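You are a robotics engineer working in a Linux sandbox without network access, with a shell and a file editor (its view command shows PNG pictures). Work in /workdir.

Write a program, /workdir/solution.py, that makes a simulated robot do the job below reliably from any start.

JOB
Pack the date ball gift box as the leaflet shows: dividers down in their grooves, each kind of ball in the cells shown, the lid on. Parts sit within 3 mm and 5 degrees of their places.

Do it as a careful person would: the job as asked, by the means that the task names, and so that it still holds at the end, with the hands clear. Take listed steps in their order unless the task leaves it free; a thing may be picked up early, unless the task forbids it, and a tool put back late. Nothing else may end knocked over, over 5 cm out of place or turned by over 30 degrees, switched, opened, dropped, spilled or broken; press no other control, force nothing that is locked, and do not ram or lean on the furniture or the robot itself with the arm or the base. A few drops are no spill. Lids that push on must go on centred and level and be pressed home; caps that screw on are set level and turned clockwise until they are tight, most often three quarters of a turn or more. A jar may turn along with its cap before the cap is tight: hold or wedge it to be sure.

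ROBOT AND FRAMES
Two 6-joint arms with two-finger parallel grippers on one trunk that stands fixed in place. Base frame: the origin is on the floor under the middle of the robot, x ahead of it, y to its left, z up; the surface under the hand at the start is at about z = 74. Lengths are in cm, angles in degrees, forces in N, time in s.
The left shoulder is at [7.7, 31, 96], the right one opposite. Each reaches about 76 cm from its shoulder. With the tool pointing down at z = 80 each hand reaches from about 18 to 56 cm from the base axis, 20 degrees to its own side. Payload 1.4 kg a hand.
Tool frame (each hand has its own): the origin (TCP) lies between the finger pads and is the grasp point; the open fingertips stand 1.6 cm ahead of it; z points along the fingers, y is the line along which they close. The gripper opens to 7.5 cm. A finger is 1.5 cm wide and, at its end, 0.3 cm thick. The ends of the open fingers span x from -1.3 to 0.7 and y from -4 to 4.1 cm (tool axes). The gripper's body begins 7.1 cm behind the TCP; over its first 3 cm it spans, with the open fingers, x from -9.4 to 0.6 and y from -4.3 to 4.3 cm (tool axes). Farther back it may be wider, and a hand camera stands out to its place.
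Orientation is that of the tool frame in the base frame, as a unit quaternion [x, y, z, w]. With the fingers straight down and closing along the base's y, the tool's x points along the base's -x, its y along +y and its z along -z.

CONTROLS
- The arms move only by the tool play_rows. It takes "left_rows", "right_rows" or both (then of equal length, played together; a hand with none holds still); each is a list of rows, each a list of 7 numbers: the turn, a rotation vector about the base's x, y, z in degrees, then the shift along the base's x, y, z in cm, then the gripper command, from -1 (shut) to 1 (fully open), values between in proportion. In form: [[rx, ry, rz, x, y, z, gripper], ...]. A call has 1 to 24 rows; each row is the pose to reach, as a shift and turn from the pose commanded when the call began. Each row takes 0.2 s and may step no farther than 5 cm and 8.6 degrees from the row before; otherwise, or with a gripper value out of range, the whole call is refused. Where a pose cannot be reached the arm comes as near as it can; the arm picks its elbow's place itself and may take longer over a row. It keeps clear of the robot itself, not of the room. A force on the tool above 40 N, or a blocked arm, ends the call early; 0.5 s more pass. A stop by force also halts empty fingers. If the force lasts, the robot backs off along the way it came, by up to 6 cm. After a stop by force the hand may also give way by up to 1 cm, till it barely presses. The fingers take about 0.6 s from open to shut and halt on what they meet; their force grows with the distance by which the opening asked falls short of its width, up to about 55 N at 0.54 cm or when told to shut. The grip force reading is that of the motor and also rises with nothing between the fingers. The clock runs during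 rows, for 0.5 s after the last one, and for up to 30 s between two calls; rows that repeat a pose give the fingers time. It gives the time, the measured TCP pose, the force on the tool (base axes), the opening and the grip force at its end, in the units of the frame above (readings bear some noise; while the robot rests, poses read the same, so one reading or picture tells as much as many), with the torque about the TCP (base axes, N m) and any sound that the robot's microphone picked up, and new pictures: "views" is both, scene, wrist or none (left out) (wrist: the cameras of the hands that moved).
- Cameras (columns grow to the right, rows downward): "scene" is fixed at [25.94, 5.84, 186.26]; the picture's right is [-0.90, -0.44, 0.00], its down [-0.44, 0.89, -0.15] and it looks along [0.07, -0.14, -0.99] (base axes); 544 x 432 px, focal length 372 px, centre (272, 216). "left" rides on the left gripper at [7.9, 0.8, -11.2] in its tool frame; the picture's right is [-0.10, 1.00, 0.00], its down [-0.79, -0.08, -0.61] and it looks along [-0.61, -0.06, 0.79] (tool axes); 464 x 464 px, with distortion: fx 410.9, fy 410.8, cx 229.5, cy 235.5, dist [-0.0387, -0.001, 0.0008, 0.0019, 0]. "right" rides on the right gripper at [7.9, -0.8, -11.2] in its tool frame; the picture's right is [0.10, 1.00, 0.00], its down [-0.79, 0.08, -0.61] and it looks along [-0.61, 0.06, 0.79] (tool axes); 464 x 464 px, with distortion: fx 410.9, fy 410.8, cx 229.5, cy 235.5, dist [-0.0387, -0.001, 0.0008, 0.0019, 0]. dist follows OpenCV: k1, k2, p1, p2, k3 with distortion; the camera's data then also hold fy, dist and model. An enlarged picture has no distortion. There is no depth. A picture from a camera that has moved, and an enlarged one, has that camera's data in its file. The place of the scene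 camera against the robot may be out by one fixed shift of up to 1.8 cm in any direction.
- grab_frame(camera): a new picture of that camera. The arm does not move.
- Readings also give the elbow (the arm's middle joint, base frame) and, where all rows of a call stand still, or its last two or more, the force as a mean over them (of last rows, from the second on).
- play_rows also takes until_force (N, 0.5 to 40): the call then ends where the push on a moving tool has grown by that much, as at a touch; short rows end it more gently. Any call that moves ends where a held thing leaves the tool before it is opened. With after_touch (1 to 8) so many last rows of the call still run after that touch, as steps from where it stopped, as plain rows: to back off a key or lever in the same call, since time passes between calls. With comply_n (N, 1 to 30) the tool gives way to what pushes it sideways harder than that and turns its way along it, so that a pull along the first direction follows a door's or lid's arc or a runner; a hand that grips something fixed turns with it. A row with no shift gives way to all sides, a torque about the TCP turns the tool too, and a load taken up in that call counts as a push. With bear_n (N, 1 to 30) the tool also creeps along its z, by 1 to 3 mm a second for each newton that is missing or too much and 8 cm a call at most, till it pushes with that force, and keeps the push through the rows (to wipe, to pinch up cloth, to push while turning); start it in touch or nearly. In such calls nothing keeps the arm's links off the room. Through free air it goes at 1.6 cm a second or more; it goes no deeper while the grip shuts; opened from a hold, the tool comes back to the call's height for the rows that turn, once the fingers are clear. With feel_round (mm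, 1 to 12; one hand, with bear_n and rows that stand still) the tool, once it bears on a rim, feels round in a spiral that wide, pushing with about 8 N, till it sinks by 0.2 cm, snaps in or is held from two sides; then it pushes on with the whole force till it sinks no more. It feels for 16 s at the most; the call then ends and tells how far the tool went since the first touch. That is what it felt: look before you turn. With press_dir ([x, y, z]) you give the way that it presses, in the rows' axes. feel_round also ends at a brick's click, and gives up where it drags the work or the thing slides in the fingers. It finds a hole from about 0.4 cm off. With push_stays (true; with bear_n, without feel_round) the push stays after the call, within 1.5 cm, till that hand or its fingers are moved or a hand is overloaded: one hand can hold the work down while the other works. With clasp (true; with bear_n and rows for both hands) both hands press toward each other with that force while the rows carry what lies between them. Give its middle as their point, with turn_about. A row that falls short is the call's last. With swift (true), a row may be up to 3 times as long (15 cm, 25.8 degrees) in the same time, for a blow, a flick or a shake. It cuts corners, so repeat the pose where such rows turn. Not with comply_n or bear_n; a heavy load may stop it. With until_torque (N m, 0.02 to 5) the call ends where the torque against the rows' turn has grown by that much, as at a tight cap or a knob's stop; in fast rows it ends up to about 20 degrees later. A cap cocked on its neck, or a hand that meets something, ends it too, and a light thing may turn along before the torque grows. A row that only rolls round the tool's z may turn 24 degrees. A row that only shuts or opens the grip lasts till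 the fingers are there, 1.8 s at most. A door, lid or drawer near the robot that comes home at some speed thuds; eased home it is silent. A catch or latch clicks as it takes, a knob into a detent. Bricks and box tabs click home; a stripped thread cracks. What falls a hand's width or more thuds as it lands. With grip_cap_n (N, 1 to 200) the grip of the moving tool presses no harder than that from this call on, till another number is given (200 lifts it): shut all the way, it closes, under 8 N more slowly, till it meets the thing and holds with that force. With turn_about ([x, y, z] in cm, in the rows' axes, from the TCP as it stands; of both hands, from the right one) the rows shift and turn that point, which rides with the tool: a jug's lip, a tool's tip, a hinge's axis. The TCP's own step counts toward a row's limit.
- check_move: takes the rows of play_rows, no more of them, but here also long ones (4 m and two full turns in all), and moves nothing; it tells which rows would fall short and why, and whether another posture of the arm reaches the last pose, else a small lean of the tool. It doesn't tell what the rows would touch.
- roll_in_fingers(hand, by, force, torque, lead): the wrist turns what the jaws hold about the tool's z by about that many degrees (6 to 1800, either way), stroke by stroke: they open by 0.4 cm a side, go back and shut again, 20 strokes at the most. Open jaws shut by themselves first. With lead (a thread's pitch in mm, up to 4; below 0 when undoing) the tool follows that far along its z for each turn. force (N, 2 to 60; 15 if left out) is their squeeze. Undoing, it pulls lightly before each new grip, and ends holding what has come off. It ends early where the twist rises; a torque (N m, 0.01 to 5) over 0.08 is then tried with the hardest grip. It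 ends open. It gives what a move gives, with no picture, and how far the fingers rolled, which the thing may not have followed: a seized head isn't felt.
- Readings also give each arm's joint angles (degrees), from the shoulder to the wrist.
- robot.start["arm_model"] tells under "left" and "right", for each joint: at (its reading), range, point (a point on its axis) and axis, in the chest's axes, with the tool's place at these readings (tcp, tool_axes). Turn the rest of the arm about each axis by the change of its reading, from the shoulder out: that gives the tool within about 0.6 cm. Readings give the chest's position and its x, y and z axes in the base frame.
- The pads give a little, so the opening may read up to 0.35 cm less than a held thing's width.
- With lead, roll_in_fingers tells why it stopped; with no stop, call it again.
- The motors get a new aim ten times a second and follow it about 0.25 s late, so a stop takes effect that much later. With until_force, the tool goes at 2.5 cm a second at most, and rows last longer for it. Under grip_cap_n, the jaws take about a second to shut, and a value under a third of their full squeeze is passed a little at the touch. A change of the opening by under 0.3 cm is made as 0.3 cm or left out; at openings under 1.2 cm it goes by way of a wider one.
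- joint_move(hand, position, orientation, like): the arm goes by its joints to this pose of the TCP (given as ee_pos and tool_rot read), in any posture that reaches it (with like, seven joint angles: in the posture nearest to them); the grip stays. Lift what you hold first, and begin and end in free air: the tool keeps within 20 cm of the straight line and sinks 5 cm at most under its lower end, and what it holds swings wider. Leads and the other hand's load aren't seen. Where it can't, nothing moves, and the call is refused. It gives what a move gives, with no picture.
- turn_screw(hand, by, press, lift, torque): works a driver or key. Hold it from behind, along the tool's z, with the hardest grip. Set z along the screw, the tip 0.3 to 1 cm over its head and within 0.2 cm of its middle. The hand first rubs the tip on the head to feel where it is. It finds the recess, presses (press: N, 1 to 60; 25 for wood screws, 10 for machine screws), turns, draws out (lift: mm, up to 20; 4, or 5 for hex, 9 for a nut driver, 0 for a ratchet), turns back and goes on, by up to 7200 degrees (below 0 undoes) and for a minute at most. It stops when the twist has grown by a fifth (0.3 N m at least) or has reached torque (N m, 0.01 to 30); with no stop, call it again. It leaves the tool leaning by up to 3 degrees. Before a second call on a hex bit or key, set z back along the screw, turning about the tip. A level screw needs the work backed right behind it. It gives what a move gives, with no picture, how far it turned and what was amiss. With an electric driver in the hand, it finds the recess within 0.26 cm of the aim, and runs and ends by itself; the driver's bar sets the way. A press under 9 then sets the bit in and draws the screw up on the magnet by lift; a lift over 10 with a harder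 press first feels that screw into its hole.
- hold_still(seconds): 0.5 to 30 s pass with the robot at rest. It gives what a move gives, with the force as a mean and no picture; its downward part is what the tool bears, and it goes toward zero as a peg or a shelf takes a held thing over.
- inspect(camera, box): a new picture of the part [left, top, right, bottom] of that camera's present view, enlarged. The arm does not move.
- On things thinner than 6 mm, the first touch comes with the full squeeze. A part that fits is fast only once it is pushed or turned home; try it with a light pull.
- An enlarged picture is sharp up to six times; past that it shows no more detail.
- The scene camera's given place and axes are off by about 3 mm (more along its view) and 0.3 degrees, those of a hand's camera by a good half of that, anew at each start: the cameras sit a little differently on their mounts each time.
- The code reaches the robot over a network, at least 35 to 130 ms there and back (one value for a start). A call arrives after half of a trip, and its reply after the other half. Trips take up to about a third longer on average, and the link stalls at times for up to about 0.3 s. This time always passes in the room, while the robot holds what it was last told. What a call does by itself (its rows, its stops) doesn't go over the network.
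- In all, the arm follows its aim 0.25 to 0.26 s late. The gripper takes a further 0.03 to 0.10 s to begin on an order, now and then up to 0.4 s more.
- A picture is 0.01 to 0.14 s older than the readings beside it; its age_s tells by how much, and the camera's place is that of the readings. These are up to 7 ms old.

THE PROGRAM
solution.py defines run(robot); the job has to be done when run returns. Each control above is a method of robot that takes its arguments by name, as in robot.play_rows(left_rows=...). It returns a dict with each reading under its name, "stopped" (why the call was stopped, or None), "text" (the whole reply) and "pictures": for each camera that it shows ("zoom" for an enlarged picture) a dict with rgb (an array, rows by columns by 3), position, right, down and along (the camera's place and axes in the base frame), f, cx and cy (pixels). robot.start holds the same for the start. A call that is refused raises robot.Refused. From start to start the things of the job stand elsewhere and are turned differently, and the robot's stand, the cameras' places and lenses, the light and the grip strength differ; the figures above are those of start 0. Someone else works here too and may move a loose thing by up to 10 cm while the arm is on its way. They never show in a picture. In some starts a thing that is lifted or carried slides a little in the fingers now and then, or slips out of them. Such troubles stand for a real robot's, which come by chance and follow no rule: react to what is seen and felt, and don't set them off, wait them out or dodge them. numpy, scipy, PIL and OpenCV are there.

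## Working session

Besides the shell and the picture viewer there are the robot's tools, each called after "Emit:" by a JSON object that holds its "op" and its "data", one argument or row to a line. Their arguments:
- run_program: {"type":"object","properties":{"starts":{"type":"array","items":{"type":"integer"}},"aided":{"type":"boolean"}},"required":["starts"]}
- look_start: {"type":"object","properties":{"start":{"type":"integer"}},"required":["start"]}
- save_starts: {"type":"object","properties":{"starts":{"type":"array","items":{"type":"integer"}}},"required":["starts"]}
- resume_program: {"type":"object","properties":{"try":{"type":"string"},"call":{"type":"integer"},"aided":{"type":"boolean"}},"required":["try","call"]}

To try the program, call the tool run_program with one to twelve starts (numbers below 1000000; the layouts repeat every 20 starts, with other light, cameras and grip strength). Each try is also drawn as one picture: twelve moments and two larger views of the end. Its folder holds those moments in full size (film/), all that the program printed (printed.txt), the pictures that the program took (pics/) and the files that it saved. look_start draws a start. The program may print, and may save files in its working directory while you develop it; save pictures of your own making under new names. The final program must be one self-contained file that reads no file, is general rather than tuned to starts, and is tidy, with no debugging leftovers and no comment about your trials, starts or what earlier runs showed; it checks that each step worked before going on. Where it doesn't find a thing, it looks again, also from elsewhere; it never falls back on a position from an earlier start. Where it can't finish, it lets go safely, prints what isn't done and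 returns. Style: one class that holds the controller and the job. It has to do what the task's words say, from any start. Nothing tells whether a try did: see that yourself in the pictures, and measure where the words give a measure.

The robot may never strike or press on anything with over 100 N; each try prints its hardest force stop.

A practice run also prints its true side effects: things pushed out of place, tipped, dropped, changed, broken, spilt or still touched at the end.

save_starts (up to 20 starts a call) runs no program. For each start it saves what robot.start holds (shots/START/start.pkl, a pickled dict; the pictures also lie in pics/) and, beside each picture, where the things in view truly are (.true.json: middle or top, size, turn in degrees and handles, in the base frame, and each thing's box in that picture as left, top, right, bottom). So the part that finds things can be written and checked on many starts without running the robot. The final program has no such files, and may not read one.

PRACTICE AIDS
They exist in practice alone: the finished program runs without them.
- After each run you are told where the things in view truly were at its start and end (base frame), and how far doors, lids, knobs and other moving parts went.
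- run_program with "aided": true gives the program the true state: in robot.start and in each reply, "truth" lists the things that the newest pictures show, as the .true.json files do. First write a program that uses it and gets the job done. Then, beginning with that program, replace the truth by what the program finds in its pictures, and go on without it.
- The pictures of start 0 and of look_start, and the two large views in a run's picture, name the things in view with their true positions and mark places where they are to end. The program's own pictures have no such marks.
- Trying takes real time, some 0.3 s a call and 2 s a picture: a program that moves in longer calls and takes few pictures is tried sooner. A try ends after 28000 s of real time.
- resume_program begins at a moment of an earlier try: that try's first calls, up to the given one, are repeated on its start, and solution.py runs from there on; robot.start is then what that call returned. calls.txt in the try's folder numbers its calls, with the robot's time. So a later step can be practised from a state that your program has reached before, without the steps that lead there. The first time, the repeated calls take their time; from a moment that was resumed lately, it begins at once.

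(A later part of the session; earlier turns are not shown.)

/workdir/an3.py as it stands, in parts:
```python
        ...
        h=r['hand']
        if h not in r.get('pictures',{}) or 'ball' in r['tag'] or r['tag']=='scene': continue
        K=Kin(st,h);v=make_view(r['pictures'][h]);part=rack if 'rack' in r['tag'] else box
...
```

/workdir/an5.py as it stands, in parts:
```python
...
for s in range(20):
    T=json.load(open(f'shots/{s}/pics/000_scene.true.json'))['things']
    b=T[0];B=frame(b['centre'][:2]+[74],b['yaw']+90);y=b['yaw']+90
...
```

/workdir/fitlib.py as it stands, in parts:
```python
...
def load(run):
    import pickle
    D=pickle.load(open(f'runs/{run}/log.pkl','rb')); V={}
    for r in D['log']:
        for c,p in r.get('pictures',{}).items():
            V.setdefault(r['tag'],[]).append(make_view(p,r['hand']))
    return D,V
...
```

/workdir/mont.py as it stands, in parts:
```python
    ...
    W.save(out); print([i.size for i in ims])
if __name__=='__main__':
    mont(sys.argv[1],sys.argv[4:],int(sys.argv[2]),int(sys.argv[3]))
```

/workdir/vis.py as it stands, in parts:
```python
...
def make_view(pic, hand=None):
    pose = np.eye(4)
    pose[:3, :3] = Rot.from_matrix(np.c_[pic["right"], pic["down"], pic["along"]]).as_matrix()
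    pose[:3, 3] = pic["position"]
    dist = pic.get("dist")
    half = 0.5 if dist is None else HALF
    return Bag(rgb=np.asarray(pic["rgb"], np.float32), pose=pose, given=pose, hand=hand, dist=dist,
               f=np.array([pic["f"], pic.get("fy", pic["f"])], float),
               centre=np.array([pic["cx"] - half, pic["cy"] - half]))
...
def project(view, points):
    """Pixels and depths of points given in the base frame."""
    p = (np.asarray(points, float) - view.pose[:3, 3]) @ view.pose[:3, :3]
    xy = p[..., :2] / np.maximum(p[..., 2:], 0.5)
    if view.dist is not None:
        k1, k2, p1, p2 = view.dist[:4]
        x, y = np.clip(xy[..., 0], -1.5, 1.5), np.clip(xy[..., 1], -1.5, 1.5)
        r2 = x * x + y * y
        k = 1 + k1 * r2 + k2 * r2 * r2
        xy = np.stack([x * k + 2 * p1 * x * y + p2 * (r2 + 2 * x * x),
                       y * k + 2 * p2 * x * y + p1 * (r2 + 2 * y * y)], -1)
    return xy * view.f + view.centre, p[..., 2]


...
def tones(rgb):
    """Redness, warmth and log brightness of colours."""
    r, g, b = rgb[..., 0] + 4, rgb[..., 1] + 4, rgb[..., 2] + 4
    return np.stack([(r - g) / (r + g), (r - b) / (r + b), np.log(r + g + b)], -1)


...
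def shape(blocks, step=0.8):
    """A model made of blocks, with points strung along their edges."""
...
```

```bash
mkdir -p /workdir/src; cd /workdir/src; cat > a_geometry.py <<'EOF'
"""Pack the date ball gift box: dividers, balls by the leaflet's key, lid.

Each part is a model made of blocks, fitted to the edges in the pictures. The fit also tells where
the hands truly are, so every close move is steered by what the cameras see. While one hand sets a
divider or the lid, the other hand's camera watches from the side. Lengths are in cm, angles in degrees.
"""
from itertools import product
from types import SimpleNamespace as Bag

import cv2
import numpy as np
from scipy.spatial.transform import Rotation as Rot

TABLE_Z = 74.0
PITCH, FLOOR, RIM = 4.6, 0.8, 3.0                # the box: cell size, height of its floor and its rim
CARD_HEIGHT, LONG_HALF, SHORT_HALF = 2.2, 14.0, 4.8
RACK_TOP, RACK_PITCH = 1.2, 3.09
LID_HEIGHT, KNOB_HEIGHT, LID_REST = 4.0, 2.2, 0.9
BALL_RADIUS = 1.65
FULL_OPENING = 7.5
PLAIN, WOOD, RED, BLANK = range(4)               # what a block is made of; BLANK only hides things
STEP_NEEDED = np.array([0.13, 0.10, 0.10])       # least step of redness, warmth, brightness at an edge
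JOINTS = [0, 1, 3, 4, 5, 6]
JOINT_DRAG = np.array([0.3, 0.7, 0.5, 0.75, 0.85, 0.55])        # first guess of each joint's dead band
JOINT_SCATTER = np.array([0.12, 0.07, 0.12, 0.06, 0.09, 0.08])  # how exactly each joint can be set
UP = np.array([0.0, 0.0, 1.0])

# How far a fit may move a body: turns about, then shifts along, its own axes.
HAND_SLACK = (2.0, 2.0, 2.0, 0.6, 0.6, 0.6)
RESTING_SLACK = (0.01, 0.01, 0.7, 0.3, 0.3, 0.005)
RACKED_SLACK = (2.0, 0.1, 0.6, 0.2, 0.06, 0.01)
SEATED_SLACK = (1.0, 0.1, 0.3, 0.07, 0.04, 0.02)
PINCHED_SLACK = (0.5, 3.0, 0.5, 0.4, 0.15, 0.4)
LOOSE_SLACK = (4.0, 4.0, 3.0, 0.5, 0.5, 0.5)


# ---------------------------------------------------------------- geometry

def frame(pos=(0, 0, 0), yaw=0.0, pitch=0.0, roll=0.0):
    T = np.eye(4)
    T[:3, :3] = Rot.from_euler("ZYX", [yaw, pitch, roll], degrees=True).as_matrix()
    T[:3, 3] = pos
    return T


def tool_frame(pos, yaw=0.0, tilt=0.0):
    """Fingers down, leaning forward by tilt in the direction yaw, with the camera behind them."""
    return frame(pos, yaw, 180 - tilt)


def turn(rotvec):
    return cv2.Rodrigues(np.radians(np.asarray(rotvec, float)))[0]


def inv(T):
    return np.linalg.inv(T)


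def apply(T, points):
    return np.asarray(points, float) @ T[:3, :3].T + T[:3, 3]


def gap(A, B):
    """Turn and shift that take pose A to pose B, in the outer axes."""
    return np.r_[Rot.from_matrix(B[:3, :3] @ A[:3, :3].T).as_rotvec(degrees=True), B[:3, 3] - A[:3, 3]]


def moved(T, step):
    M = np.eye(4)
    M[:3, :3] = turn(step[:3]) @ T[:3, :3]
    M[:3, 3] = T[:3, 3] + step[3:]
    return M


def raised(T, height):
    return frame(height * UP) @ T


def yaw_of(T):
    return np.degrees(np.arctan2(T[1, 0], T[0, 0]))


def bearing(vector):
    return np.degrees(np.arctan2(vector[1], vector[0]))


def wrap(angle, period=360):
    return (angle + period / 2) % period - period / 2


def norm(v):
    return np.linalg.norm(v, axis=-1)


def unit(v):
    return v / np.maximum(norm(v), 1e-9)[..., None]


def forward(arm, q):
    """Tool pose, Jacobian (per degree) and joint places of an arm at these joint angles."""
    R, p = arm.chest[:3, :3], arm.chest[:3, 3]
    axes, places = [], []
    for axis, point, angle in zip(arm.axes, arm.points, q - arm.zero):
        axes.append(R @ axis)
        places.append(R @ point + p)
        R = R @ turn(axis * angle)
        p = places[-1] - R @ point
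    T = np.eye(4)
    T[:3, :3], T[:3, 3] = R @ arm.tool[:3, :3], R @ arm.tool[:3, 3] + p
    axes, places = np.array(axes), np.array(places)
    return T, np.vstack([axes.T, np.radians(1) * np.cross(axes, T[:3, 3] - places).T]), places


def inverse(arm, goal, q, margin=2.0):
    """Joint angles for a pose, and by how much it is missed. The place counts for more than the turn."""
    weight = np.array([1, 1, 1, 5, 5, 5])
    low, high = arm.limits[:, 0] + margin, arm.limits[:, 1] - margin
    q = np.clip(q, low, high)
    for _ in range(40):
        T, J, _ = forward(arm, q)
        miss, J = gap(T, goal) * weight, J * weight[:, None]
        step = np.linalg.solve(J.T @ J + 1e-3 * np.eye(6), J.T @ miss)
        J = J * ~(((q <= low) & (step < 0)) | ((q >= high) & (step > 0)))
        step = np.linalg.solve(J.T @ J + 1e-3 * np.eye(6), J.T @ miss)
        q = np.clip(q + step * min(1, 20 / max(np.abs(step).max(), 1e-9)), low, high)
        if np.abs(step).max() < 1e-3:
            break
    return q, norm(miss)


def arm_spheres(arm, q):
    """Centres and radii of spheres that cover an arm from its elbow on."""
    T, _, places = forward(arm, q)
    hand = apply(T, [(0, 0, -0.5), (-2.5, 0, -4), (-1.5, 0, -8.5), (-7, 0, -8.5), (-4.4, 0, -14), (7.9, 0, -11.2)])
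    links = np.vstack([np.linspace(places[2], places[3], 5), places[4]])
    return np.vstack([hand, links]), np.array([3.5, 4.5, 5, 5, 5, 3] + [5] * 6)

EOF
cat > b_models.py <<'EOF'

# ---------------------------------------------------------------- models of the parts

def block(x, y, z, stuff, bevel=0.0):
    return [min(x), min(y), min(z), max(x), max(y), max(z), stuff, bevel]


def make_shape(blocks, step=0.8):
    """A model made of blocks, with points strung along those edges that are edges of the whole."""
    blocks = np.array(blocks, float)
    rows = []
    for b, a in product(blocks, range(3)):
        length = b[3 + a] - b[a]
        if b[6] == BLANK or length < 0.22:
            continue
        n = max(1, round(length / (step if length > 3 else step / 2)))
        for signs, k in product(product((-1, 1), repeat=2), range(n)):
            outward = np.insert(signs, a, 0)
            point = (b[:3] + b[3:6] + outward * (b[3:6] - b[:3])) / 2
            point[a] = b[a] + length * (k + 0.5) / n
            rows.append([*point, *np.eye(3)[a], *outward, length / n, b[6], b[7]])
    rows = np.array(rows).reshape(-1, 12)
    points, axes, outward = rows[:, :3], rows[:, 3:6], rows[:, 6:9]
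    across, filled = np.cross(axes, outward), 0
    for probe in (outward, -outward, across, -across):
        p = (points + 0.01 * probe)[:, None]
        within = ((p > blocks[:, :3]) & (p < blocks[:, 3:6])).all(2)
        filled = filled + (within & (blocks[:, 6] == rows[:, 10:11])).any(1)
    rows = rows[filled % 2 == 1]
    return Bag(blocks=blocks, points=rows[:, :3], axes=rows[:, 3:6], outward=rows[:, 6:9], span=rows[:, 9],
               stuff=rows[:, 10], bevel=rows[:, 11])


def between(half, cuts, width):
    """The stretches that remain of -half..half when slots of this width are cut at these places."""
    ends = [-half] + [c + s * width / 2 for c in cuts for s in (-1, 1)] + [half]
    return list(zip(ends[::2], ends[1::2]))


def box_shape():
    blocks = [block((-5.8, 5.8), (-15, 15), (0, FLOOR), WOOD, 0.1)]
    for s in (-1, 1):
        blocks += [block((s * 4.9, s * 5.3), (-14.5, 14.5), (FLOOR, RIM), WOOD, 0.05),
                   block((-4.9, 4.9), (s * 14.1, s * 14.5), (FLOOR, RIM), WOOD, 0.05)]
        for z, width in (((FLOOR, RIM - 0.2), 0.42), ((RIM - 0.2, RIM), 0.62)):
            blocks += [block((s * 4.6, s * 4.9), y, z, WOOD) for y in between(14.1, PITCH * np.arange(-2, 3), width)]
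            blocks += [block(x, (s * 13.8, s * 14.1), z, WOOD) for x in between(4.6, [0], width)]
    return make_shape(blocks)


def divider_shape(long):
    """Along x, standing on z = 0. The long one has five slots from above, a short one has one from below."""
    half, cuts = (LONG_HALF, PITCH * np.arange(-2, 3)) if long else (SHORT_HALF, [0])
    layers = [((0, 1.07), [], 0), ((1.07, 2.0), cuts, 0.42), ((2.0, CARD_HEIGHT), cuts, 0.62)]
    return make_shape([block(x, (-0.145, 0.145), z if long else CARD_HEIGHT - np.array(z), RED)
                       for z, slots, width in layers for x in between(half, slots, width)], 0.6)


def rack_shape():
    middle = -2.5 * RACK_PITCH
    blocks = [block((-14.85, 14.85), (middle - 9.38, middle + 9.38), (0, RACK_TOP), WOOD, 0.3)]
    for s, y in product((-1, 1), between(9.25, RACK_PITCH * np.arange(-2.5, 3), 0.6)):
        blocks.append(block((s * 2.2, s * 3.4), middle + np.array(y), (RACK_TOP, RACK_TOP + 0.7), WOOD))
    return make_shape(blocks)


def lid_shape():
    top = LID_HEIGHT
    blocks = [block((-5.73, 5.73), (-0.8, 0.8), (top, top + 0.03), WOOD),
              block((-1.3, 1.3), (-1.3, 1.3), (top, top + KNOB_HEIGHT), BLANK)]
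    for s in (-1, 1):
        blocks += [block((s * 5.4, s * 5.7), (-14.9, 14.9), (0, top), RED),
                   block((-5.4, 5.4), (s * 14.6, s * 14.9), (0, top), RED),
                   block((s * 4.2, s * 5.4), (-14.6, 14.6), (top - 0.3, top), RED),
                   block((-4.2, 4.2), (s * 13.4, s * 14.6), (top - 0.3, top), RED),
                   block((s * 5.7, s * 5.73), (-0.8, 0.8), (0, top), WOOD)]
    return make_shape(blocks)


def body(name, shape, local, parent=None, slack=None):
    """Something with a pose, which may ride on another body."""
    return Bag(name=name, shape=shape, local=local, parent=parent, slack=slack)


def pose_of(thing):
    return thing.local if thing.parent is None else pose_of(thing.parent) @ thing.local


def rides_on(thing, other):
    return thing is other or (thing.parent is not None and rides_on(thing.parent, other))


def attach(thing, parent, slack):
    pose = pose_of(thing)
    thing.parent, thing.slack = parent, slack
    thing.local = pose if parent is None else inv(pose_of(parent)) @ pose

EOF
cat > c_vision.py <<'EOF'

# ---------------------------------------------------------------- pictures

def camera_frame(picture):
    T = np.eye(4)
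    T[:3, :3] = Rot.from_matrix(np.c_[picture["right"], picture["down"], picture["along"]]).as_matrix()
    T[:3, 3] = picture["position"]
    return T


def make_view(picture, eye):
    """A picture, with the body that its camera rides on."""
    view = Bag(rgb=np.asarray(picture["rgb"], np.float32), eye=eye, dist=picture.get("dist"),
               f=np.array([picture["f"], picture.get("fy", picture["f"])], float),
               centre=np.array([picture["cx"], picture["cy"]]) - 0.5)
    return aimed(view)


def aimed(view):
    view.pose = pose_of(view.eye) @ view.eye.mount
    return view


def project(view, points):
    """Pixels and depths of points given in the base frame."""
    p = (np.asarray(points, float) - view.pose[:3, 3]) @ view.pose[:3, :3]
    xy = p[..., :2] / np.maximum(p[..., 2:], 0.01)
    if view.dist is not None:
        k1, k2, p1, p2 = view.dist[:4]
        x, y = np.clip(xy[..., 0], -1.5, 1.5), np.clip(xy[..., 1], -1.5, 1.5)
        r2 = x * x + y * y
        k = 1 + k1 * r2 + k2 * r2 * r2
        xy = np.stack([x * k + 2 * p1 * x * y + p2 * (r2 + 2 * x * x),
                       y * k + 2 * p2 * x * y + p1 * (r2 + 2 * y * y)], -1)
    return xy * view.f + view.centre, p[..., 2]


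def rays(view, pixels):
    xy = (np.asarray(pixels, float).reshape(-1, 2) - view.centre) / view.f
    if view.dist is not None:
        xy = cv2.undistortPoints(xy[:, None], np.eye(3), np.asarray(view.dist, float))[:, 0]
    return unit(np.c_[xy, np.ones(len(xy))] @ view.pose[:3, :3].T)


def at_height(view, pixels, z):
    eye, sight = view.pose[:3, 3], rays(view, pixels)
    return eye + sight * ((z - eye[2]) / np.minimum(sight[:, 2], -1e-3))[:, None]


def inside(view, pixels, margin=0):
    h, w = view.rgb.shape[:2]
    return ((pixels >= margin) & (pixels <= np.array([w - 1, h - 1]) - margin)).all(-1)


def sample(image, pixels):
    flat = np.clip(pixels.reshape(-1, 2), -9, 9999).astype(np.float32)
    grid = np.vstack([flat, np.zeros((1024 - len(flat) % 1024, 2), np.float32)]).reshape(-1, 1024, 2)
    out = cv2.remap(image, grid, None, cv2.INTER_LINEAR, borderMode=cv2.BORDER_REPLICATE)
    return out.reshape((-1,) + image.shape[2:])[:len(flat)].reshape(pixels.shape[:-1] + image.shape[2:])


def tones(rgb):
    """Redness, warmth and log brightness of colours."""
    r, g, b = rgb[..., 0] + 4, rgb[..., 1] + 4, rgb[..., 2] + 4
    return np.stack([(r - g) / (r + g), (r - b) / (r + b), np.log(r + g + b)], -1)


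def is_red(t):
    return (t[..., 0] > 0.3) & (t[..., 1] < t[..., 0] + 0.08)


def is_wood(t):
    return (t[..., 1] > 0.14) & (t[..., 1] > t[..., 0] + 0.06)


def is_gripper(t):
    return (t[..., 2] < 5.55) & (t[..., 1] < 0.14) & (t[..., 0] < 0.15)


def cast(origin, dirs, parts):
    """What rays meet first: the distance, the stuff, and the axis of the face."""
    dist, stuff, face = np.full(len(dirs), 1e3), np.full(len(dirs), PLAIN), np.full(len(dirs), 2)
    for part in parts:
        pose, b = pose_of(part), part.shape.blocks.astype(np.float32)
        o, d = apply(inv(pose), origin).astype(np.float32), (dirs @ pose[:3, :3]).astype(np.float32)
        d = 1 / np.where(np.abs(d) < 1e-7, 1e-7, d)
        t0, t1 = d * (b[:, :3].min(0) - o), d * (b[:, 3:6].max(0) - o)
        some = np.flatnonzero(np.minimum(t0, t1).max(1) < np.maximum(t0, t1).min(1))
        t0, t1 = (d[some].T[:, :, None] * (corner - o).T[:, None] for corner in (b[:, :3], b[:, 3:6]))
        near = np.minimum(t0, t1)
        enter = near.max(0)
        enter = np.where((enter < np.maximum(t0, t1).min(0)) & (enter > 0), enter, 1e4)
        rows, first = np.arange(len(some)), enter.argmin(1)
        hit = enter[rows, first] < dist[some]
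        rows, first, some = rows[hit], first[hit], some[hit]
        dist[some], stuff[some], face[some] = enter[rows, first], b[first, 6], near[:, rows, first].argmax(0)
    return dist, stuff, face


def subset(bag, keep):
    return Bag(**{name: value[keep] for name, value in vars(bag).items()})


def edges(view, parts):
    """The edges that a view should show, and the step of tone expected across each."""
    eye, found = view.pose[:3, 3], []
    for i, part in enumerate(parts):
        s, pose = part.shape, pose_of(part)
        sight = unit(s.points - apply(inv(pose), eye))
        side = np.cross(sight, s.axes)
        facing = (sight * s.outward < 0).sum(1)
        outline = unit(side) * np.sign((side * s.outward).sum(1))[:, None]
        rounded = s.points + s.bevel[:, None] * (np.where(facing[:, None] == 1, outline, unit(s.outward)) - s.outward)
        e = Bag(sharp=apply(pose, s.points), point=apply(pose, rounded), side=unit(side) @ pose[:3, :3].T,
                along=s.axes @ pose[:3, :3].T, span=s.span, own=s.stuff, part=np.full(len(side), i))
        found.append(subset(e, (facing > 0) & (norm(side) > 0.15)))
    e = Bag(**{name: np.concatenate([vars(f)[name] for f in found]) for name in vars(found[0])})
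    e.pixel, e.depth = project(view, e.point)
    e = subset(e, inside(view, e.pixel, 4) & (e.depth > 3))
    e = subset(e, cast(eye, unit(e.sharp - eye), parts)[0] > norm(e.sharp - eye) - 0.06)
    e.scale, far = view.f[0] / e.depth, norm(e.sharp - eye)
    off = e.side * np.maximum(0.04, 1.2 / e.scale)[:, None]
    (d0, s0, f0), (d1, s1, f1) = (cast(eye, unit(e.sharp + s * off - eye), parts) for s in (-1, 1))
    seen = ((d0 < far + 0.6) & (s0 == e.own)) | ((d1 < far + 0.6) & (s1 == e.own))
    seen &= (np.minimum(d0, d1) > far - 0.6) & (s0 != BLANK) & (s1 != BLANK)
    recess = (f0 == f1) & (f0 != 2) & (s0 == WOOD) & (np.abs(d0 - d1) > 0.22)
    e.tone = np.select([(s0 == RED) != (s1 == RED), s0 != s1, (f0 != f1) | recess], [0, 1, 2], -1)
    e.sign = np.select([e.tone == 0, e.tone == 1, recess], [2 * (s1 == RED) - 1, 2 * (s1 == WOOD) - 1, np.sign(d0 - d1)],
                       1 * (f1 == 2) - 1 * (f0 == 2))
    e.stuff = np.c_[s0, s1]
    e = subset(e, seen & (e.tone >= 0))
    tangent = (project(view, e.point + 0.05 * e.along)[0] - e.pixel) / 0.05
    e.normal = unit(tangent)[:, ::-1] * [1, -1]
    e.normal *= np.sign(((project(view, e.point + 0.05 * e.side)[0] - e.pixel) * e.normal).sum(1))[:, None]
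    e.half = unit(tangent) * np.minimum(0.35 * e.span * norm(tangent), 9)[:, None]
    return e


def measure(view, e, reach):
    """Up to three offsets across each edge, within reach, where the picture has the expected step."""
    r = int(np.clip(reach * np.median(e.scale), 2, 60)) + 3
    across, rows = np.arange(-r, r + 1), np.arange(len(e.pixel))
    line = e.pixel[:, None] + across[None, :, None] * e.normal[:, None]
    colour = sample(view.rgb, line[:, :, None] + np.linspace(-1, 1, 7)[:, None] * e.half[:, None, None]).mean(2)
    slope = norm(colour[:, 2:] - colour[:, :-2])
    before, at, after = slope[:, 1:-3], slope[:, 2:-2], slope[:, 3:-1]
    t = tones(colour)
    sides = t[:, 1:-5], t[:, 5:-1]
    step = (sides[1] - sides[0])[rows, :, e.tone]
    step = np.where(e.sign[:, None] == 0, np.abs(step), step * e.sign[:, None]) / STEP_NEEDED[e.tone, None]
    good = (at > before) & (at >= after) & (at > 5) & (step > 1) & inside(view, line[:, 3:-3], 3)
    for side, stuff in zip(sides, e.stuff.T[:, :, None]):
        good &= np.select([stuff == RED, stuff == WOOD], [is_red(side), is_wood(side)], side[..., 2] > 5.2)
    offset = across[3:-3] + 0.5 * (before - after) / np.minimum(before - 2 * at + after, -1e-6)
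    merit = np.where(good, at * np.minimum(step, 2), 0)
    best = np.argsort(-merit, axis=1)[:, :3]
    merit, offset = merit[rows[:, None], best], offset[rows[:, None], best]
    e.hidden = is_gripper(t[:, r - 3]) & is_gripper(t[:, r + 3])
    return np.where(merit > 0.3 * merit[:, :1], offset, 1e3)


def fit(views, parts, reaches):
    """Move the parts and the cameras, each within its slack, till the models lie on the pictures' edges.

    Each part is told how many of its edge points were found, and what share of the expected ones that is.
    """
    bodies = list({id(b): b for b in [v.eye for v in views] + parts if b.slack is not None}.values())
    start = [b.local.copy() for b in bodies]
    stiff = np.diag(1 / np.concatenate([b.slack for b in bodies]) ** 2)
    for part in parts:
        part.found, part.share = 0, 0.0
    for reach in reaches:
        rows = []
        for view in views:
            e = edges(aimed(view), parts)
            e = subset(e, (e.tone < 2) | (reach < 0.4))
            if not len(e.pixel):
                continue
            offsets = measure(view, e, reach)
            lateral = ((e.pixel - view.centre) / view.f * e.normal).sum(1)
            pull = np.c_[e.normal, -lateral] * e.scale[:, None] @ view.pose[:3, :3].T
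            columns = []
            for b in bodies:
                T = pose_of(b)
                share = np.array([rides_on(p, b) for p in parts], float)[e.part] - rides_on(view.eye, b)
                twist = np.radians(1) * np.cross(e.point - T[:3, 3], pull)
                columns.append(share[:, None] * np.c_[twist @ T[:3, :3], pull @ T[:3, :3]])
            rows.append((np.hstack(columns), offsets, e.scale, e.part, e.hidden, e.tone))
        if not rows:
            return
        J, offsets, scale, owner, hidden, tone = (np.concatenate(column) for column in zip(*rows))
        drift = np.concatenate([gap(np.eye(4), inv(T) @ b.local) for b, T in zip(bodies, start)])
        x = np.zeros(len(drift))
        for shrink in (1.5, 1.2, 1.0, 0.8, 0.65, 0.5, 0.4, 0.4):
            miss = offsets - (J @ x)[:, None]
            miss = miss[np.arange(len(miss)), np.abs(miss).argmin(1)]
            weight = np.clip(1 - (miss / np.maximum(reach * shrink * scale, 1.2)) ** 2, 0, 1) ** 2
            weight /= 0.5 ** 2 + (max(0.03, 0.3 * reach) * scale) ** 2
            x = np.linalg.solve(J.T @ (J * weight[:, None]) + stiff, J.T @ (weight * (miss + J @ x)) - stiff @ drift)
        for b, step in zip(bodies, x.reshape(-1, 6)):
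            b.local = b.local @ moved(np.eye(4), step)
    for i, part in enumerate(parts):
        counted = (owner == i) & ~hidden & ((tone < 2) | (part.name == "box"))
        part.found = int((counted & (weight > 0)).sum())
        part.share = part.found / max(counted.sum(), 1)
    for view in views:
        aimed(view)


def step_maps(view, spread):
    """For redness and warmth and twelve directions: whether the picture has such a step close by."""
    t = tones(cv2.GaussianBlur(view.rgb, (0, 0), 0.8))
    kernel = cv2.getStructuringElement(cv2.MORPH_ELLIPSE, (2 * spread + 1,) * 2)
    maps = []
    for k, kind in enumerate((is_red(t), is_wood(t))):
        dx, dy = (cv2.Sobel(np.ascontiguousarray(t[..., k]), cv2.CV_32F, *order) for order in ((1, 0), (0, 1)))
        strength = np.clip(np.hypot(dx, dy) / (3 * STEP_NEEDED[k]) - 0.4, 0, 1)
        strength *= cv2.dilate(kind.astype(np.uint8), np.ones((5, 5), np.uint8))
        angle = np.degrees(np.arctan2(dy, dx))
        for direction in range(0, 360, 30):
            near = cv2.dilate(strength * (np.abs(wrap(angle - direction)) < 27), kernel)
            maps.append(cv2.GaussianBlur(near, (0, 0), 0.5 * spread))
    return np.array(maps)


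def seek(view, parts, span, swing, step=0.7, taken=()):
    """Level poses of a group of parts, within span and swing of the first one's, that suit the outlines best."""
    pose = pose_of(parts[0])
    e = edges(aimed(view), parts)
    e = subset(e, e.tone < 2)
    if len(e.pixel) < 15:
        return []
    e = subset(e, np.unique(np.linspace(0, len(e.pixel) - 1, 140).astype(int)))
    maps = step_maps(view, int(np.clip(0.5 * step * np.median(e.scale), 1, 12)))
    shifts = np.array(list(product(np.arange(-span, span + 1e-6, step), repeat=2)))
    shifts = np.c_[shifts, np.zeros(len(shifts))]
    for other, radius in taken:
        shifts = shifts[norm(pose[:2, 3] + shifts[:, :2] - other[:2]) > radius]
    results = []
    for yaw in np.linspace(-swing, swing, 2 * int(swing / (4 * step)) + 3):
        about = frame(pose[:3, 3], yaw) @ frame(-pose[:3, 3])
        points = apply(about, e.point)
        tangent = project(view, apply(about, e.point + 0.05 * e.along))[0] - project(view, points)[0]
        angle = bearing((e.normal * e.sign[:, None]).T) + bearing(tangent.T) - bearing(e.half.T)
        pixel = project(view, points + shifts[:, None])[0]
        within = inside(view, pixel)
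        x, y = np.moveaxis(np.where(within[..., None], pixel + 0.5, 0).astype(int), -1, 0)
        score = (maps[12 * e.tone + np.round(angle / 30).astype(int) % 12, y, x] * within).mean(1)
        results += [(score[k], frame(shifts[k]) @ about @ pose) for k in np.argsort(-score)[:40]]
    best = []
    for score, T in sorted(results, key=lambda result: -result[0]):
        if len(best) < 3 and all(norm(T[:3, 3] - other[:3, 3]) > 1.5 for _, other in best):
            best.append((score, T))
    return best

EOF
cd ..; cat > t_scene.py <<'EOF'
import sys,time,pickle,json
for f in ['a_geometry','b_models','c_vision']: exec(open(f'src/{f}.py').read())
np.set_printoptions(precision=2,suppress=True,linewidth=170)
def draw(view, parts, k=2):
    im = cv2.resize(view.rgb.astype(np.uint8), None, fx=k, fy=k, interpolation=cv2.INTER_CUBIC)
    e = edges(aimed(view), parts)
    for p, h, t in zip(e.pixel, e.half, e.tone):
        a, b = ((p - 0.6 * h + .5) * k - .5) * 16, ((p + 0.6 * h + .5) * k - .5) * 16
        cv2.line(im, tuple(a.astype(int)), tuple(b.astype(int)), [(0, 255, 0), (0, 0, 255), (0, 255, 255)][t], 1, cv2.LINE_AA, 4)
    return im
if __name__=='__main__':
  t=time.time();S=dict(box=box_shape(),rack=rack_shape(),lid=lid_shape(),long=divider_shape(True),short=divider_shape(False));print(time.time()-t,{k:len(s.points) for k,s in S.items()})
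  for s in range(20):
    st=pickle.load(open(f'shots/{s}/start.pkl','rb'));T=json.load(open(f'shots/{s}/pics/000_scene.true.json'))['things']
    p=st['pictures']['scene'];eye=body('scene',None,camera_frame(p));eye.mount=np.eye(4);v=make_view(p,eye)
    t=time.time()
    lid=body('lid',S['lid'],frame([55,-5,74+LID_REST]));rack=body('rack',S['rack'],frame([39,-28,74]));box=body('box',S['box'],frame([38,-5,74]))
    dv=[body('d',S['short' if k else 'long'],frame([0,-RACK_PITCH*k,RACK_TOP]),rack) for k in range(6)]
    out=[];taken=[]
    for g in([lid],[rack]+dv,[box]):
        r=seek(v,g,20,20,1.0,taken);g[0].local=r[0][1];r2=seek(v,g,2.1,4,0.5,taken);g[0].local=r2[0][1];taken.append((g[0].local[:3,3],11))
        out.append(f"{g[0].name} {g[0].local[:2,3]} {yaw_of(g[0].local):.0f} s={r[0][0]:.2f}/{r[1][0] if len(r)>1 else 0:.2f}/{r2[0][0]:.2f}")
    print(s,' | '.join(out),'err rack',rack.local[:2,3]-T[1]['centre'][:2],'box',box.local[:2,3]-T[0]['centre'][:2],round(time.time()-t,1))
EOF
python3 t_scene.py
```

```text
0.07547330856323242 {'box': 980, 'rack': 820, 'lid': 766, 'long': 316, 'short': 112}
0 lid [ 59.4 -17.1] -3 s=0.89/0.47/0.92 | rack [ 42.9 -37.6] -6 s=0.35/0.27/0.33 | box [ 42.4 -14.6] 7 s=0.45/0.43/0.47 err rack [ 0.7 -0.1] box [ 0.1 -0.3] 1.3
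1 lid [48.4 -4.1] 2 s=0.68/0.37/0.65 | rack [ 32.4 -26.6] 11 s=0.52/0.42/0.56 | box [31.9 -3.1] -2 s=0.64/0.46/0.65 err rack [-1.1  0.2] box [-0.7  0.2] 1.3
2 lid [55.4  2.4] -4 s=0.87/0.48/0.93 | rack [ 43.9 -19.6] -5 s=0.47/0.32/0.41 | box [38.4  1.4] -5 s=0.97/0.65/0.94 err rack [0.5 0.7] box [0.4 0.7] 1.3
3 lid [ 59.9 -10.1] 1 s=0.81/0.50/0.81 | rack [ 39.9 -33.6] 8 s=0.91/0.52/0.95 | box [42.4 -9.6] -2 s=0.97/0.91/0.96 err rack [-0.9 -0.9] box [-0.7 -0.9] 1.4
4 lid [58.4 -5.1] 2 s=0.82/0.46/0.82 | rack [ 41.4 -31.1] -3 s=0.30/0.23/0.29 | box [ 40.4 -10.1] 3 s=0.63/0.46/0.63 err rack [-1.3 -0.4] box [-1.  -0.4] 1.3
5 lid [54.9 -4.1] -1 s=0.27/0.18/0.25 | rack [ 42.4 -25.6] -6 s=0.48/0.33/0.46 | box [39.4 -3.6] 3 s=0.49/0.41/0.46 err rack [0.3 1. ] box [-0.3  1.3] 1.3
6 lid [55.4  2.9] -1 s=0.92/0.54/0.88 | rack [ 39.9 -16.6] 1 s=0.81/0.58/0.78 | box [39.9  5.9] -7 s=0.99/0.80/0.98 err rack [-0.6  0.4] box [-0.6  0.7] 1.3
7 lid [55.4 -0.1] 5 s=0.94/0.57/0.92 | rack [ 42.4 -22.6] 10 s=0.28/0.18/0.28 | box [37.4  0.9] 5 s=0.96/0.67/0.97 err rack [0.1 0. ] box [-0.3 -0.4] 1.3
8 lid [49.4 -6.1] -1 s=0.84/0.54/0.88 | rack [ 38.9 -26.6] -2 s=0.71/0.46/0.71 | box [31.9 -2.6] -9 s=0.82/0.60/0.84 err rack [-0.8  0.5] box [-0.3  0.7] 1.2
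9 lid [ 50.9 -11.1] 0 s=0.55/0.33/0.56 | rack [ 33.4 -33.1] -7 s=0.40/0.33/0.36 | box [ 33.9 -10.1] -9 s=0.46/0.36/0.50 err rack [-0.5 -0.6] box [-0.1 -0.6] 1.3
10 lid [48.9 -8.6] 2 s=0.55/0.34/0.55 | rack [ 34.9 -31.1] 3 s=0.46/0.32/0.39 | box [ 31.9 -11.6] 6 s=0.57/0.40/0.57 err rack [-0.1 -0.4] box [-0.3 -0.5] 1.3
11 lid [49.4 -3.1] 0 s=0.77/0.49/0.77 | rack [ 40.4 -27.6] -8 s=0.87/0.60/0.88 | box [34.4 -6.1] -1 s=0.80/0.71/0.73 err rack [-0.1 -0.3] box [ 0.  -0.3] 1.4
12 lid [ 50.9 -11.1] 0 s=0.59/0.33/0.62 | rack [ 38.9 -31.1] -3 s=0.48/0.35/0.45 | box [33.9 -7.6] -1 s=0.79/0.64/0.76 err rack [0.9 1.2] box [0.8 1.1] 1.3
13 lid [61.9  1.9] 0 s=0.85/0.38/0.90 | rack [ 45.4 -21.6] 3 s=0.31/0.26/0.38 | box [42.9 -2.1] 0 s=0.98/0.65/0.98 err rack [ 0.6 -0.4] box [ 0.8 -0.8] 1.3
14 lid [55.9  0.9] 0 s=0.94/0.42/0.93 | rack [ 41.4 -20.6] -2 s=0.70/0.47/0.63 | box [37.9 -0.1] 2 s=0.45/0.37/0.46 err rack [ 0.2 -0.4] box [ 0.3 -0.6] 1.3
15 lid [ 51.9 -10.6] 1 s=0.89/0.47/0.88 | rack [ 35.4 -33.1] -10 s=0.75/0.45/0.76 | box [ 35.4 -11.6] 0 s=0.94/0.78/0.97 err rack [ 0.9 -0.4] box [ 0.8 -0.8] 1.3
16 lid [ 59.4 -14.6] 3 s=0.75/0.40/0.80 | rack [ 40.9 -35.1] 1 s=0.34/0.23/0.29 | box [45.4  1.9] -1 s=0.49/0.46/0.49 err rack [-1.2  0. ] box [-0.5 16.4] 1.2
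17 lid [ 55.4 -13.1] 1 s=0.83/0.46/0.93 | rack [ 39.9 -33.6] 5 s=0.76/0.49/0.75 | box [ 38.9 -13.1] -7 s=0.97/0.65/0.92 err rack [-0.1 -1.1] box [-0.3 -1.6] 1.4
18 lid [ 51.4 -14.1] 1 s=0.52/0.34/0.50 | rack [ 35.9 -38.1] -8 s=0.59/0.45/0.49 | box [ 37.9 -15.1] 1 s=0.63/0.43/0.58 err rack [ 1.6 -0.6] box [ 1.2 -0.5] 1.3
19 lid [47.4  7.4] -7 s=0.72/0.42/0.78 | rack [ 33.4 -15.6] 3 s=0.31/0.23/0.26 | box [30.4  3.4] 7 s=0.66/0.63/0.71 err rack [-2.   0.9] box [-1.1 -3.5] 1.3
```

```bash
cd /workdir && ls -la . src && cat src/a_geometry.py
```

```text
.:
total 96
drwxr-xr-x  9 agent agent  4096 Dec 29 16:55 .
drwxr-xr-x 22 root  root   4096 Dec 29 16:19 ..
drwxr-xr-x  2 agent agent  4096 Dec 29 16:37 __pycache__
-rw-r--r--  1 agent agent   848 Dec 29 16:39 an1.py
-rw-r--r--  1 agent agent  2161 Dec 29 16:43 an2.py
-rw-r--r--  1 agent agent  1570 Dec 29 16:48 an3.py
-rw-r--r--  1 agent agent   809 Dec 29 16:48 an4.py
-rw-r--r--  1 agent agent  1786 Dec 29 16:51 an5.py
-rw-r--r--  1 agent agent  2543 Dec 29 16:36 dev.py
-rw-r--r--  1 agent agent  3881 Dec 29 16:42 fitlib.py
-rw-r--r--  1 agent agent  1597 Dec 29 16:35 kin.py
-rw-r--r--  1 agent agent  2449 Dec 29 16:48 mod.py
-rw-r--r--  1 agent agent   679 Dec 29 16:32 mont.py
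drwxr-xr-x  2 agent agent  4096 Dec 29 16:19 pics
drwxr-xr-x 10 agent agent  4096 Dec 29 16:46 runs
drwxr-xr-x 22 agent agent  4096 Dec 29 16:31 shots
-rw-r--r--  1 agent agent  1555 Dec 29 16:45 solution.py
drwxr-xr-x  2 agent agent  4096 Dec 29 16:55 src
drwxr-xr-x  3 agent agent  4096 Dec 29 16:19 start0
-rw-r--r--  1 agent agent  1816 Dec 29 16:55 t_scene.py
drwxr-xr-x  2 agent agent  4096 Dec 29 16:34 v
-rw-r--r--  1 agent agent 10053 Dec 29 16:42 vis.py

src:
total 40
drwxr-xr-x 2 agent agent  4096 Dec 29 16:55 .
drwxr-xr-x 9 agent agent  4096 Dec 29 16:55 ..
-rw-r--r-- 1 agent agent  4893 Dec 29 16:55 a_geometry.py
-rw-r--r-- 1 agent agent  4525 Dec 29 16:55 b_models.py
-rw-r--r-- 1 agent agent 12967 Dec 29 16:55 c_vision.py
"""Pack the date ball gift box: dividers, balls by the leaflet's key, lid.

Each part is a model made of blocks, fitted to the edges in the pictures. The fit also tells where
the hands truly are, so every close move is steered by what the cameras see. While one hand sets a
divider or the lid, the other hand's camera watches from the side. Lengths are in cm, angles in degrees.
"""
from itertools import product
from types import SimpleNamespace as Bag

import cv2
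import numpy as np
from scipy.spatial.transform import Rotation as Rot

TABLE_Z = 74.0
PITCH, FLOOR, RIM = 4.6, 0.8, 3.0                # the box: cell size, height of its floor and its rim
CARD_HEIGHT, LONG_HALF, SHORT_HALF = 2.2, 14.0, 4.8
RACK_TOP, RACK_PITCH = 1.2, 3.09
LID_HEIGHT, KNOB_HEIGHT, LID_REST = 4.0, 2.2, 0.9
BALL_RADIUS = 1.65
FULL_OPENING = 7.5
PLAIN, WOOD, RED, BLANK = range(4)               # what a block is made of; BLANK only hides things
STEP_NEEDED = np.array([0.13, 0.10, 0.10])       # least step of redness, warmth, brightness at an edge
JOINTS = [0, 1, 3, 4, 5, 6]
JOINT_DRAG = np.array([0.3, 0.7, 0.5, 0.75, 0.85, 0.55])        # first guess of each joint's dead band
JOINT_SCATTER = np.array([0.12, 0.07, 0.12, 0.06, 0.09, 0.08])  # how exactly each joint can be set
UP = np.array([0.0, 0.0, 1.0])

# How far a fit may move a body: turns about, then shifts along, its own axes.
HAND_SLACK = (2.0, 2.0, 2.0, 0.6, 0.6, 0.6)
RESTING_SLACK = (0.01, 0.01, 0.7, 0.3, 0.3, 0.005)
RACKED_SLACK = (2.0, 0.1, 0.6, 0.2, 0.06, 0.01)
SEATED_SLACK = (1.0, 0.1, 0.3, 0.07, 0.04, 0.02)
PINCHED_SLACK = (0.5, 3.0, 0.5, 0.4, 0.15, 0.4)
LOOSE_SLACK = (4.0, 4.0, 3.0, 0.5, 0.5, 0.5)


# ---------------------------------------------------------------- geometry

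def frame(pos=(0, 0, 0), yaw=0.0, pitch=0.0, roll=0.0):
    T = np.eye(4)
    T[:3, :3] = Rot.from_euler("ZYX", [yaw, pitch, roll], degrees=True).as_matrix()
    T[:3, 3] = pos
    return T


def tool_frame(pos, yaw=0.0, tilt=0.0):
    """Fingers down, leaning forward by tilt in the direction yaw, with the camera behind them."""
    return frame(pos, yaw, 180 - tilt)


def turn(rotvec):
    return cv2.Rodrigues(np.radians(np.asarray(rotvec, float)))[0]


def inv(T):
    return np.linalg.inv(T)


def apply(T, points):
    return np.asarray(points, float) @ T[:3, :3].T + T[:3, 3]


def gap(A, B):
    """Turn and shift that take pose A to pose B, in the outer axes."""
    return np.r_[Rot.from_matrix(B[:3, :3] @ A[:3, :3].T).as_rotvec(degrees=True), B[:3, 3] - A[:3, 3]]


def moved(T, step):
    M = np.eye(4)
    M[:3, :3] = turn(step[:3]) @ T[:3, :3]
    M[:3, 3] = T[:3, 3] + step[3:]
    return M


def raised(T, height):
    return frame(height * UP) @ T


def yaw_of(T):
    return np.degrees(np.arctan2(T[1, 0], T[0, 0]))


def bearing(vector):
    return np.degrees(np.arctan2(vector[1], vector[0]))


def wrap(angle, period=360):
    return (angle + period / 2) % period - period / 2


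def norm(v):
    return np.linalg.norm(v, axis=-1)


def unit(v):
    return v / np.maximum(norm(v), 1e-9)[..., None]


def forward(arm, q):
    """Tool pose, Jacobian (per degree) and joint places of an arm at these joint angles."""
    R, p = arm.chest[:3, :3], arm.chest[:3, 3]
    axes, places = [], []
    for axis, point, angle in zip(arm.axes, arm.points, q - arm.zero):
        axes.append(R @ axis)
        places.append(R @ point + p)
        R = R @ turn(axis * angle)
        p = places[-1] - R @ point
    T = np.eye(4)
    T[:3, :3], T[:3, 3] = R @ arm.tool[:3, :3], R @ arm.tool[:3, 3] + p
    axes, places = np.array(axes), np.array(places)
    return T, np.vstack([axes.T, np.radians(1) * np.cross(axes, T[:3, 3] - places).T]), places


def inverse(arm, goal, q, margin=2.0):
    """Joint angles for a pose, and by how much it is missed. The place counts for more than the turn."""
    weight = np.array([1, 1, 1, 5, 5, 5])
    low, high = arm.limits[:, 0] + margin, arm.limits[:, 1] - margin
    q = np.clip(q, low, high)
    for _ in range(40):
        T, J, _ = forward(arm, q)
        miss, J = gap(T, goal) * weight, J * weight[:, None]
        step = np.linalg.solve(J.T @ J + 1e-3 * np.eye(6), J.T @ miss)
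        J = J * ~(((q <= low) & (step < 0)) | ((q >= high) & (step > 0)))
        step = np.linalg.solve(J.T @ J + 1e-3 * np.eye(6), J.T @ miss)
        q = np.clip(q + step * min(1, 20 / max(np.abs(step).max(), 1e-9)), low, high)
        if np.abs(step).max() < 1e-3:
            break
    return q, norm(miss)


def arm_spheres(arm, q):
    """Centres and radii of spheres that cover an arm from its elbow on."""
    T, _, places = forward(arm, q)
    hand = apply(T, [(0, 0, -0.5), (-2.5, 0, -4), (-1.5, 0, -8.5), (-7, 0, -8.5), (-4.4, 0, -14), (7.9, 0, -11.2)])
    links = np.vstack([np.linspace(places[2], places[3], 5), places[4]])
    return np.vstack([hand, links]), np.array([3.5, 4.5, 5, 5, 5, 3] + [5] * 6)
```

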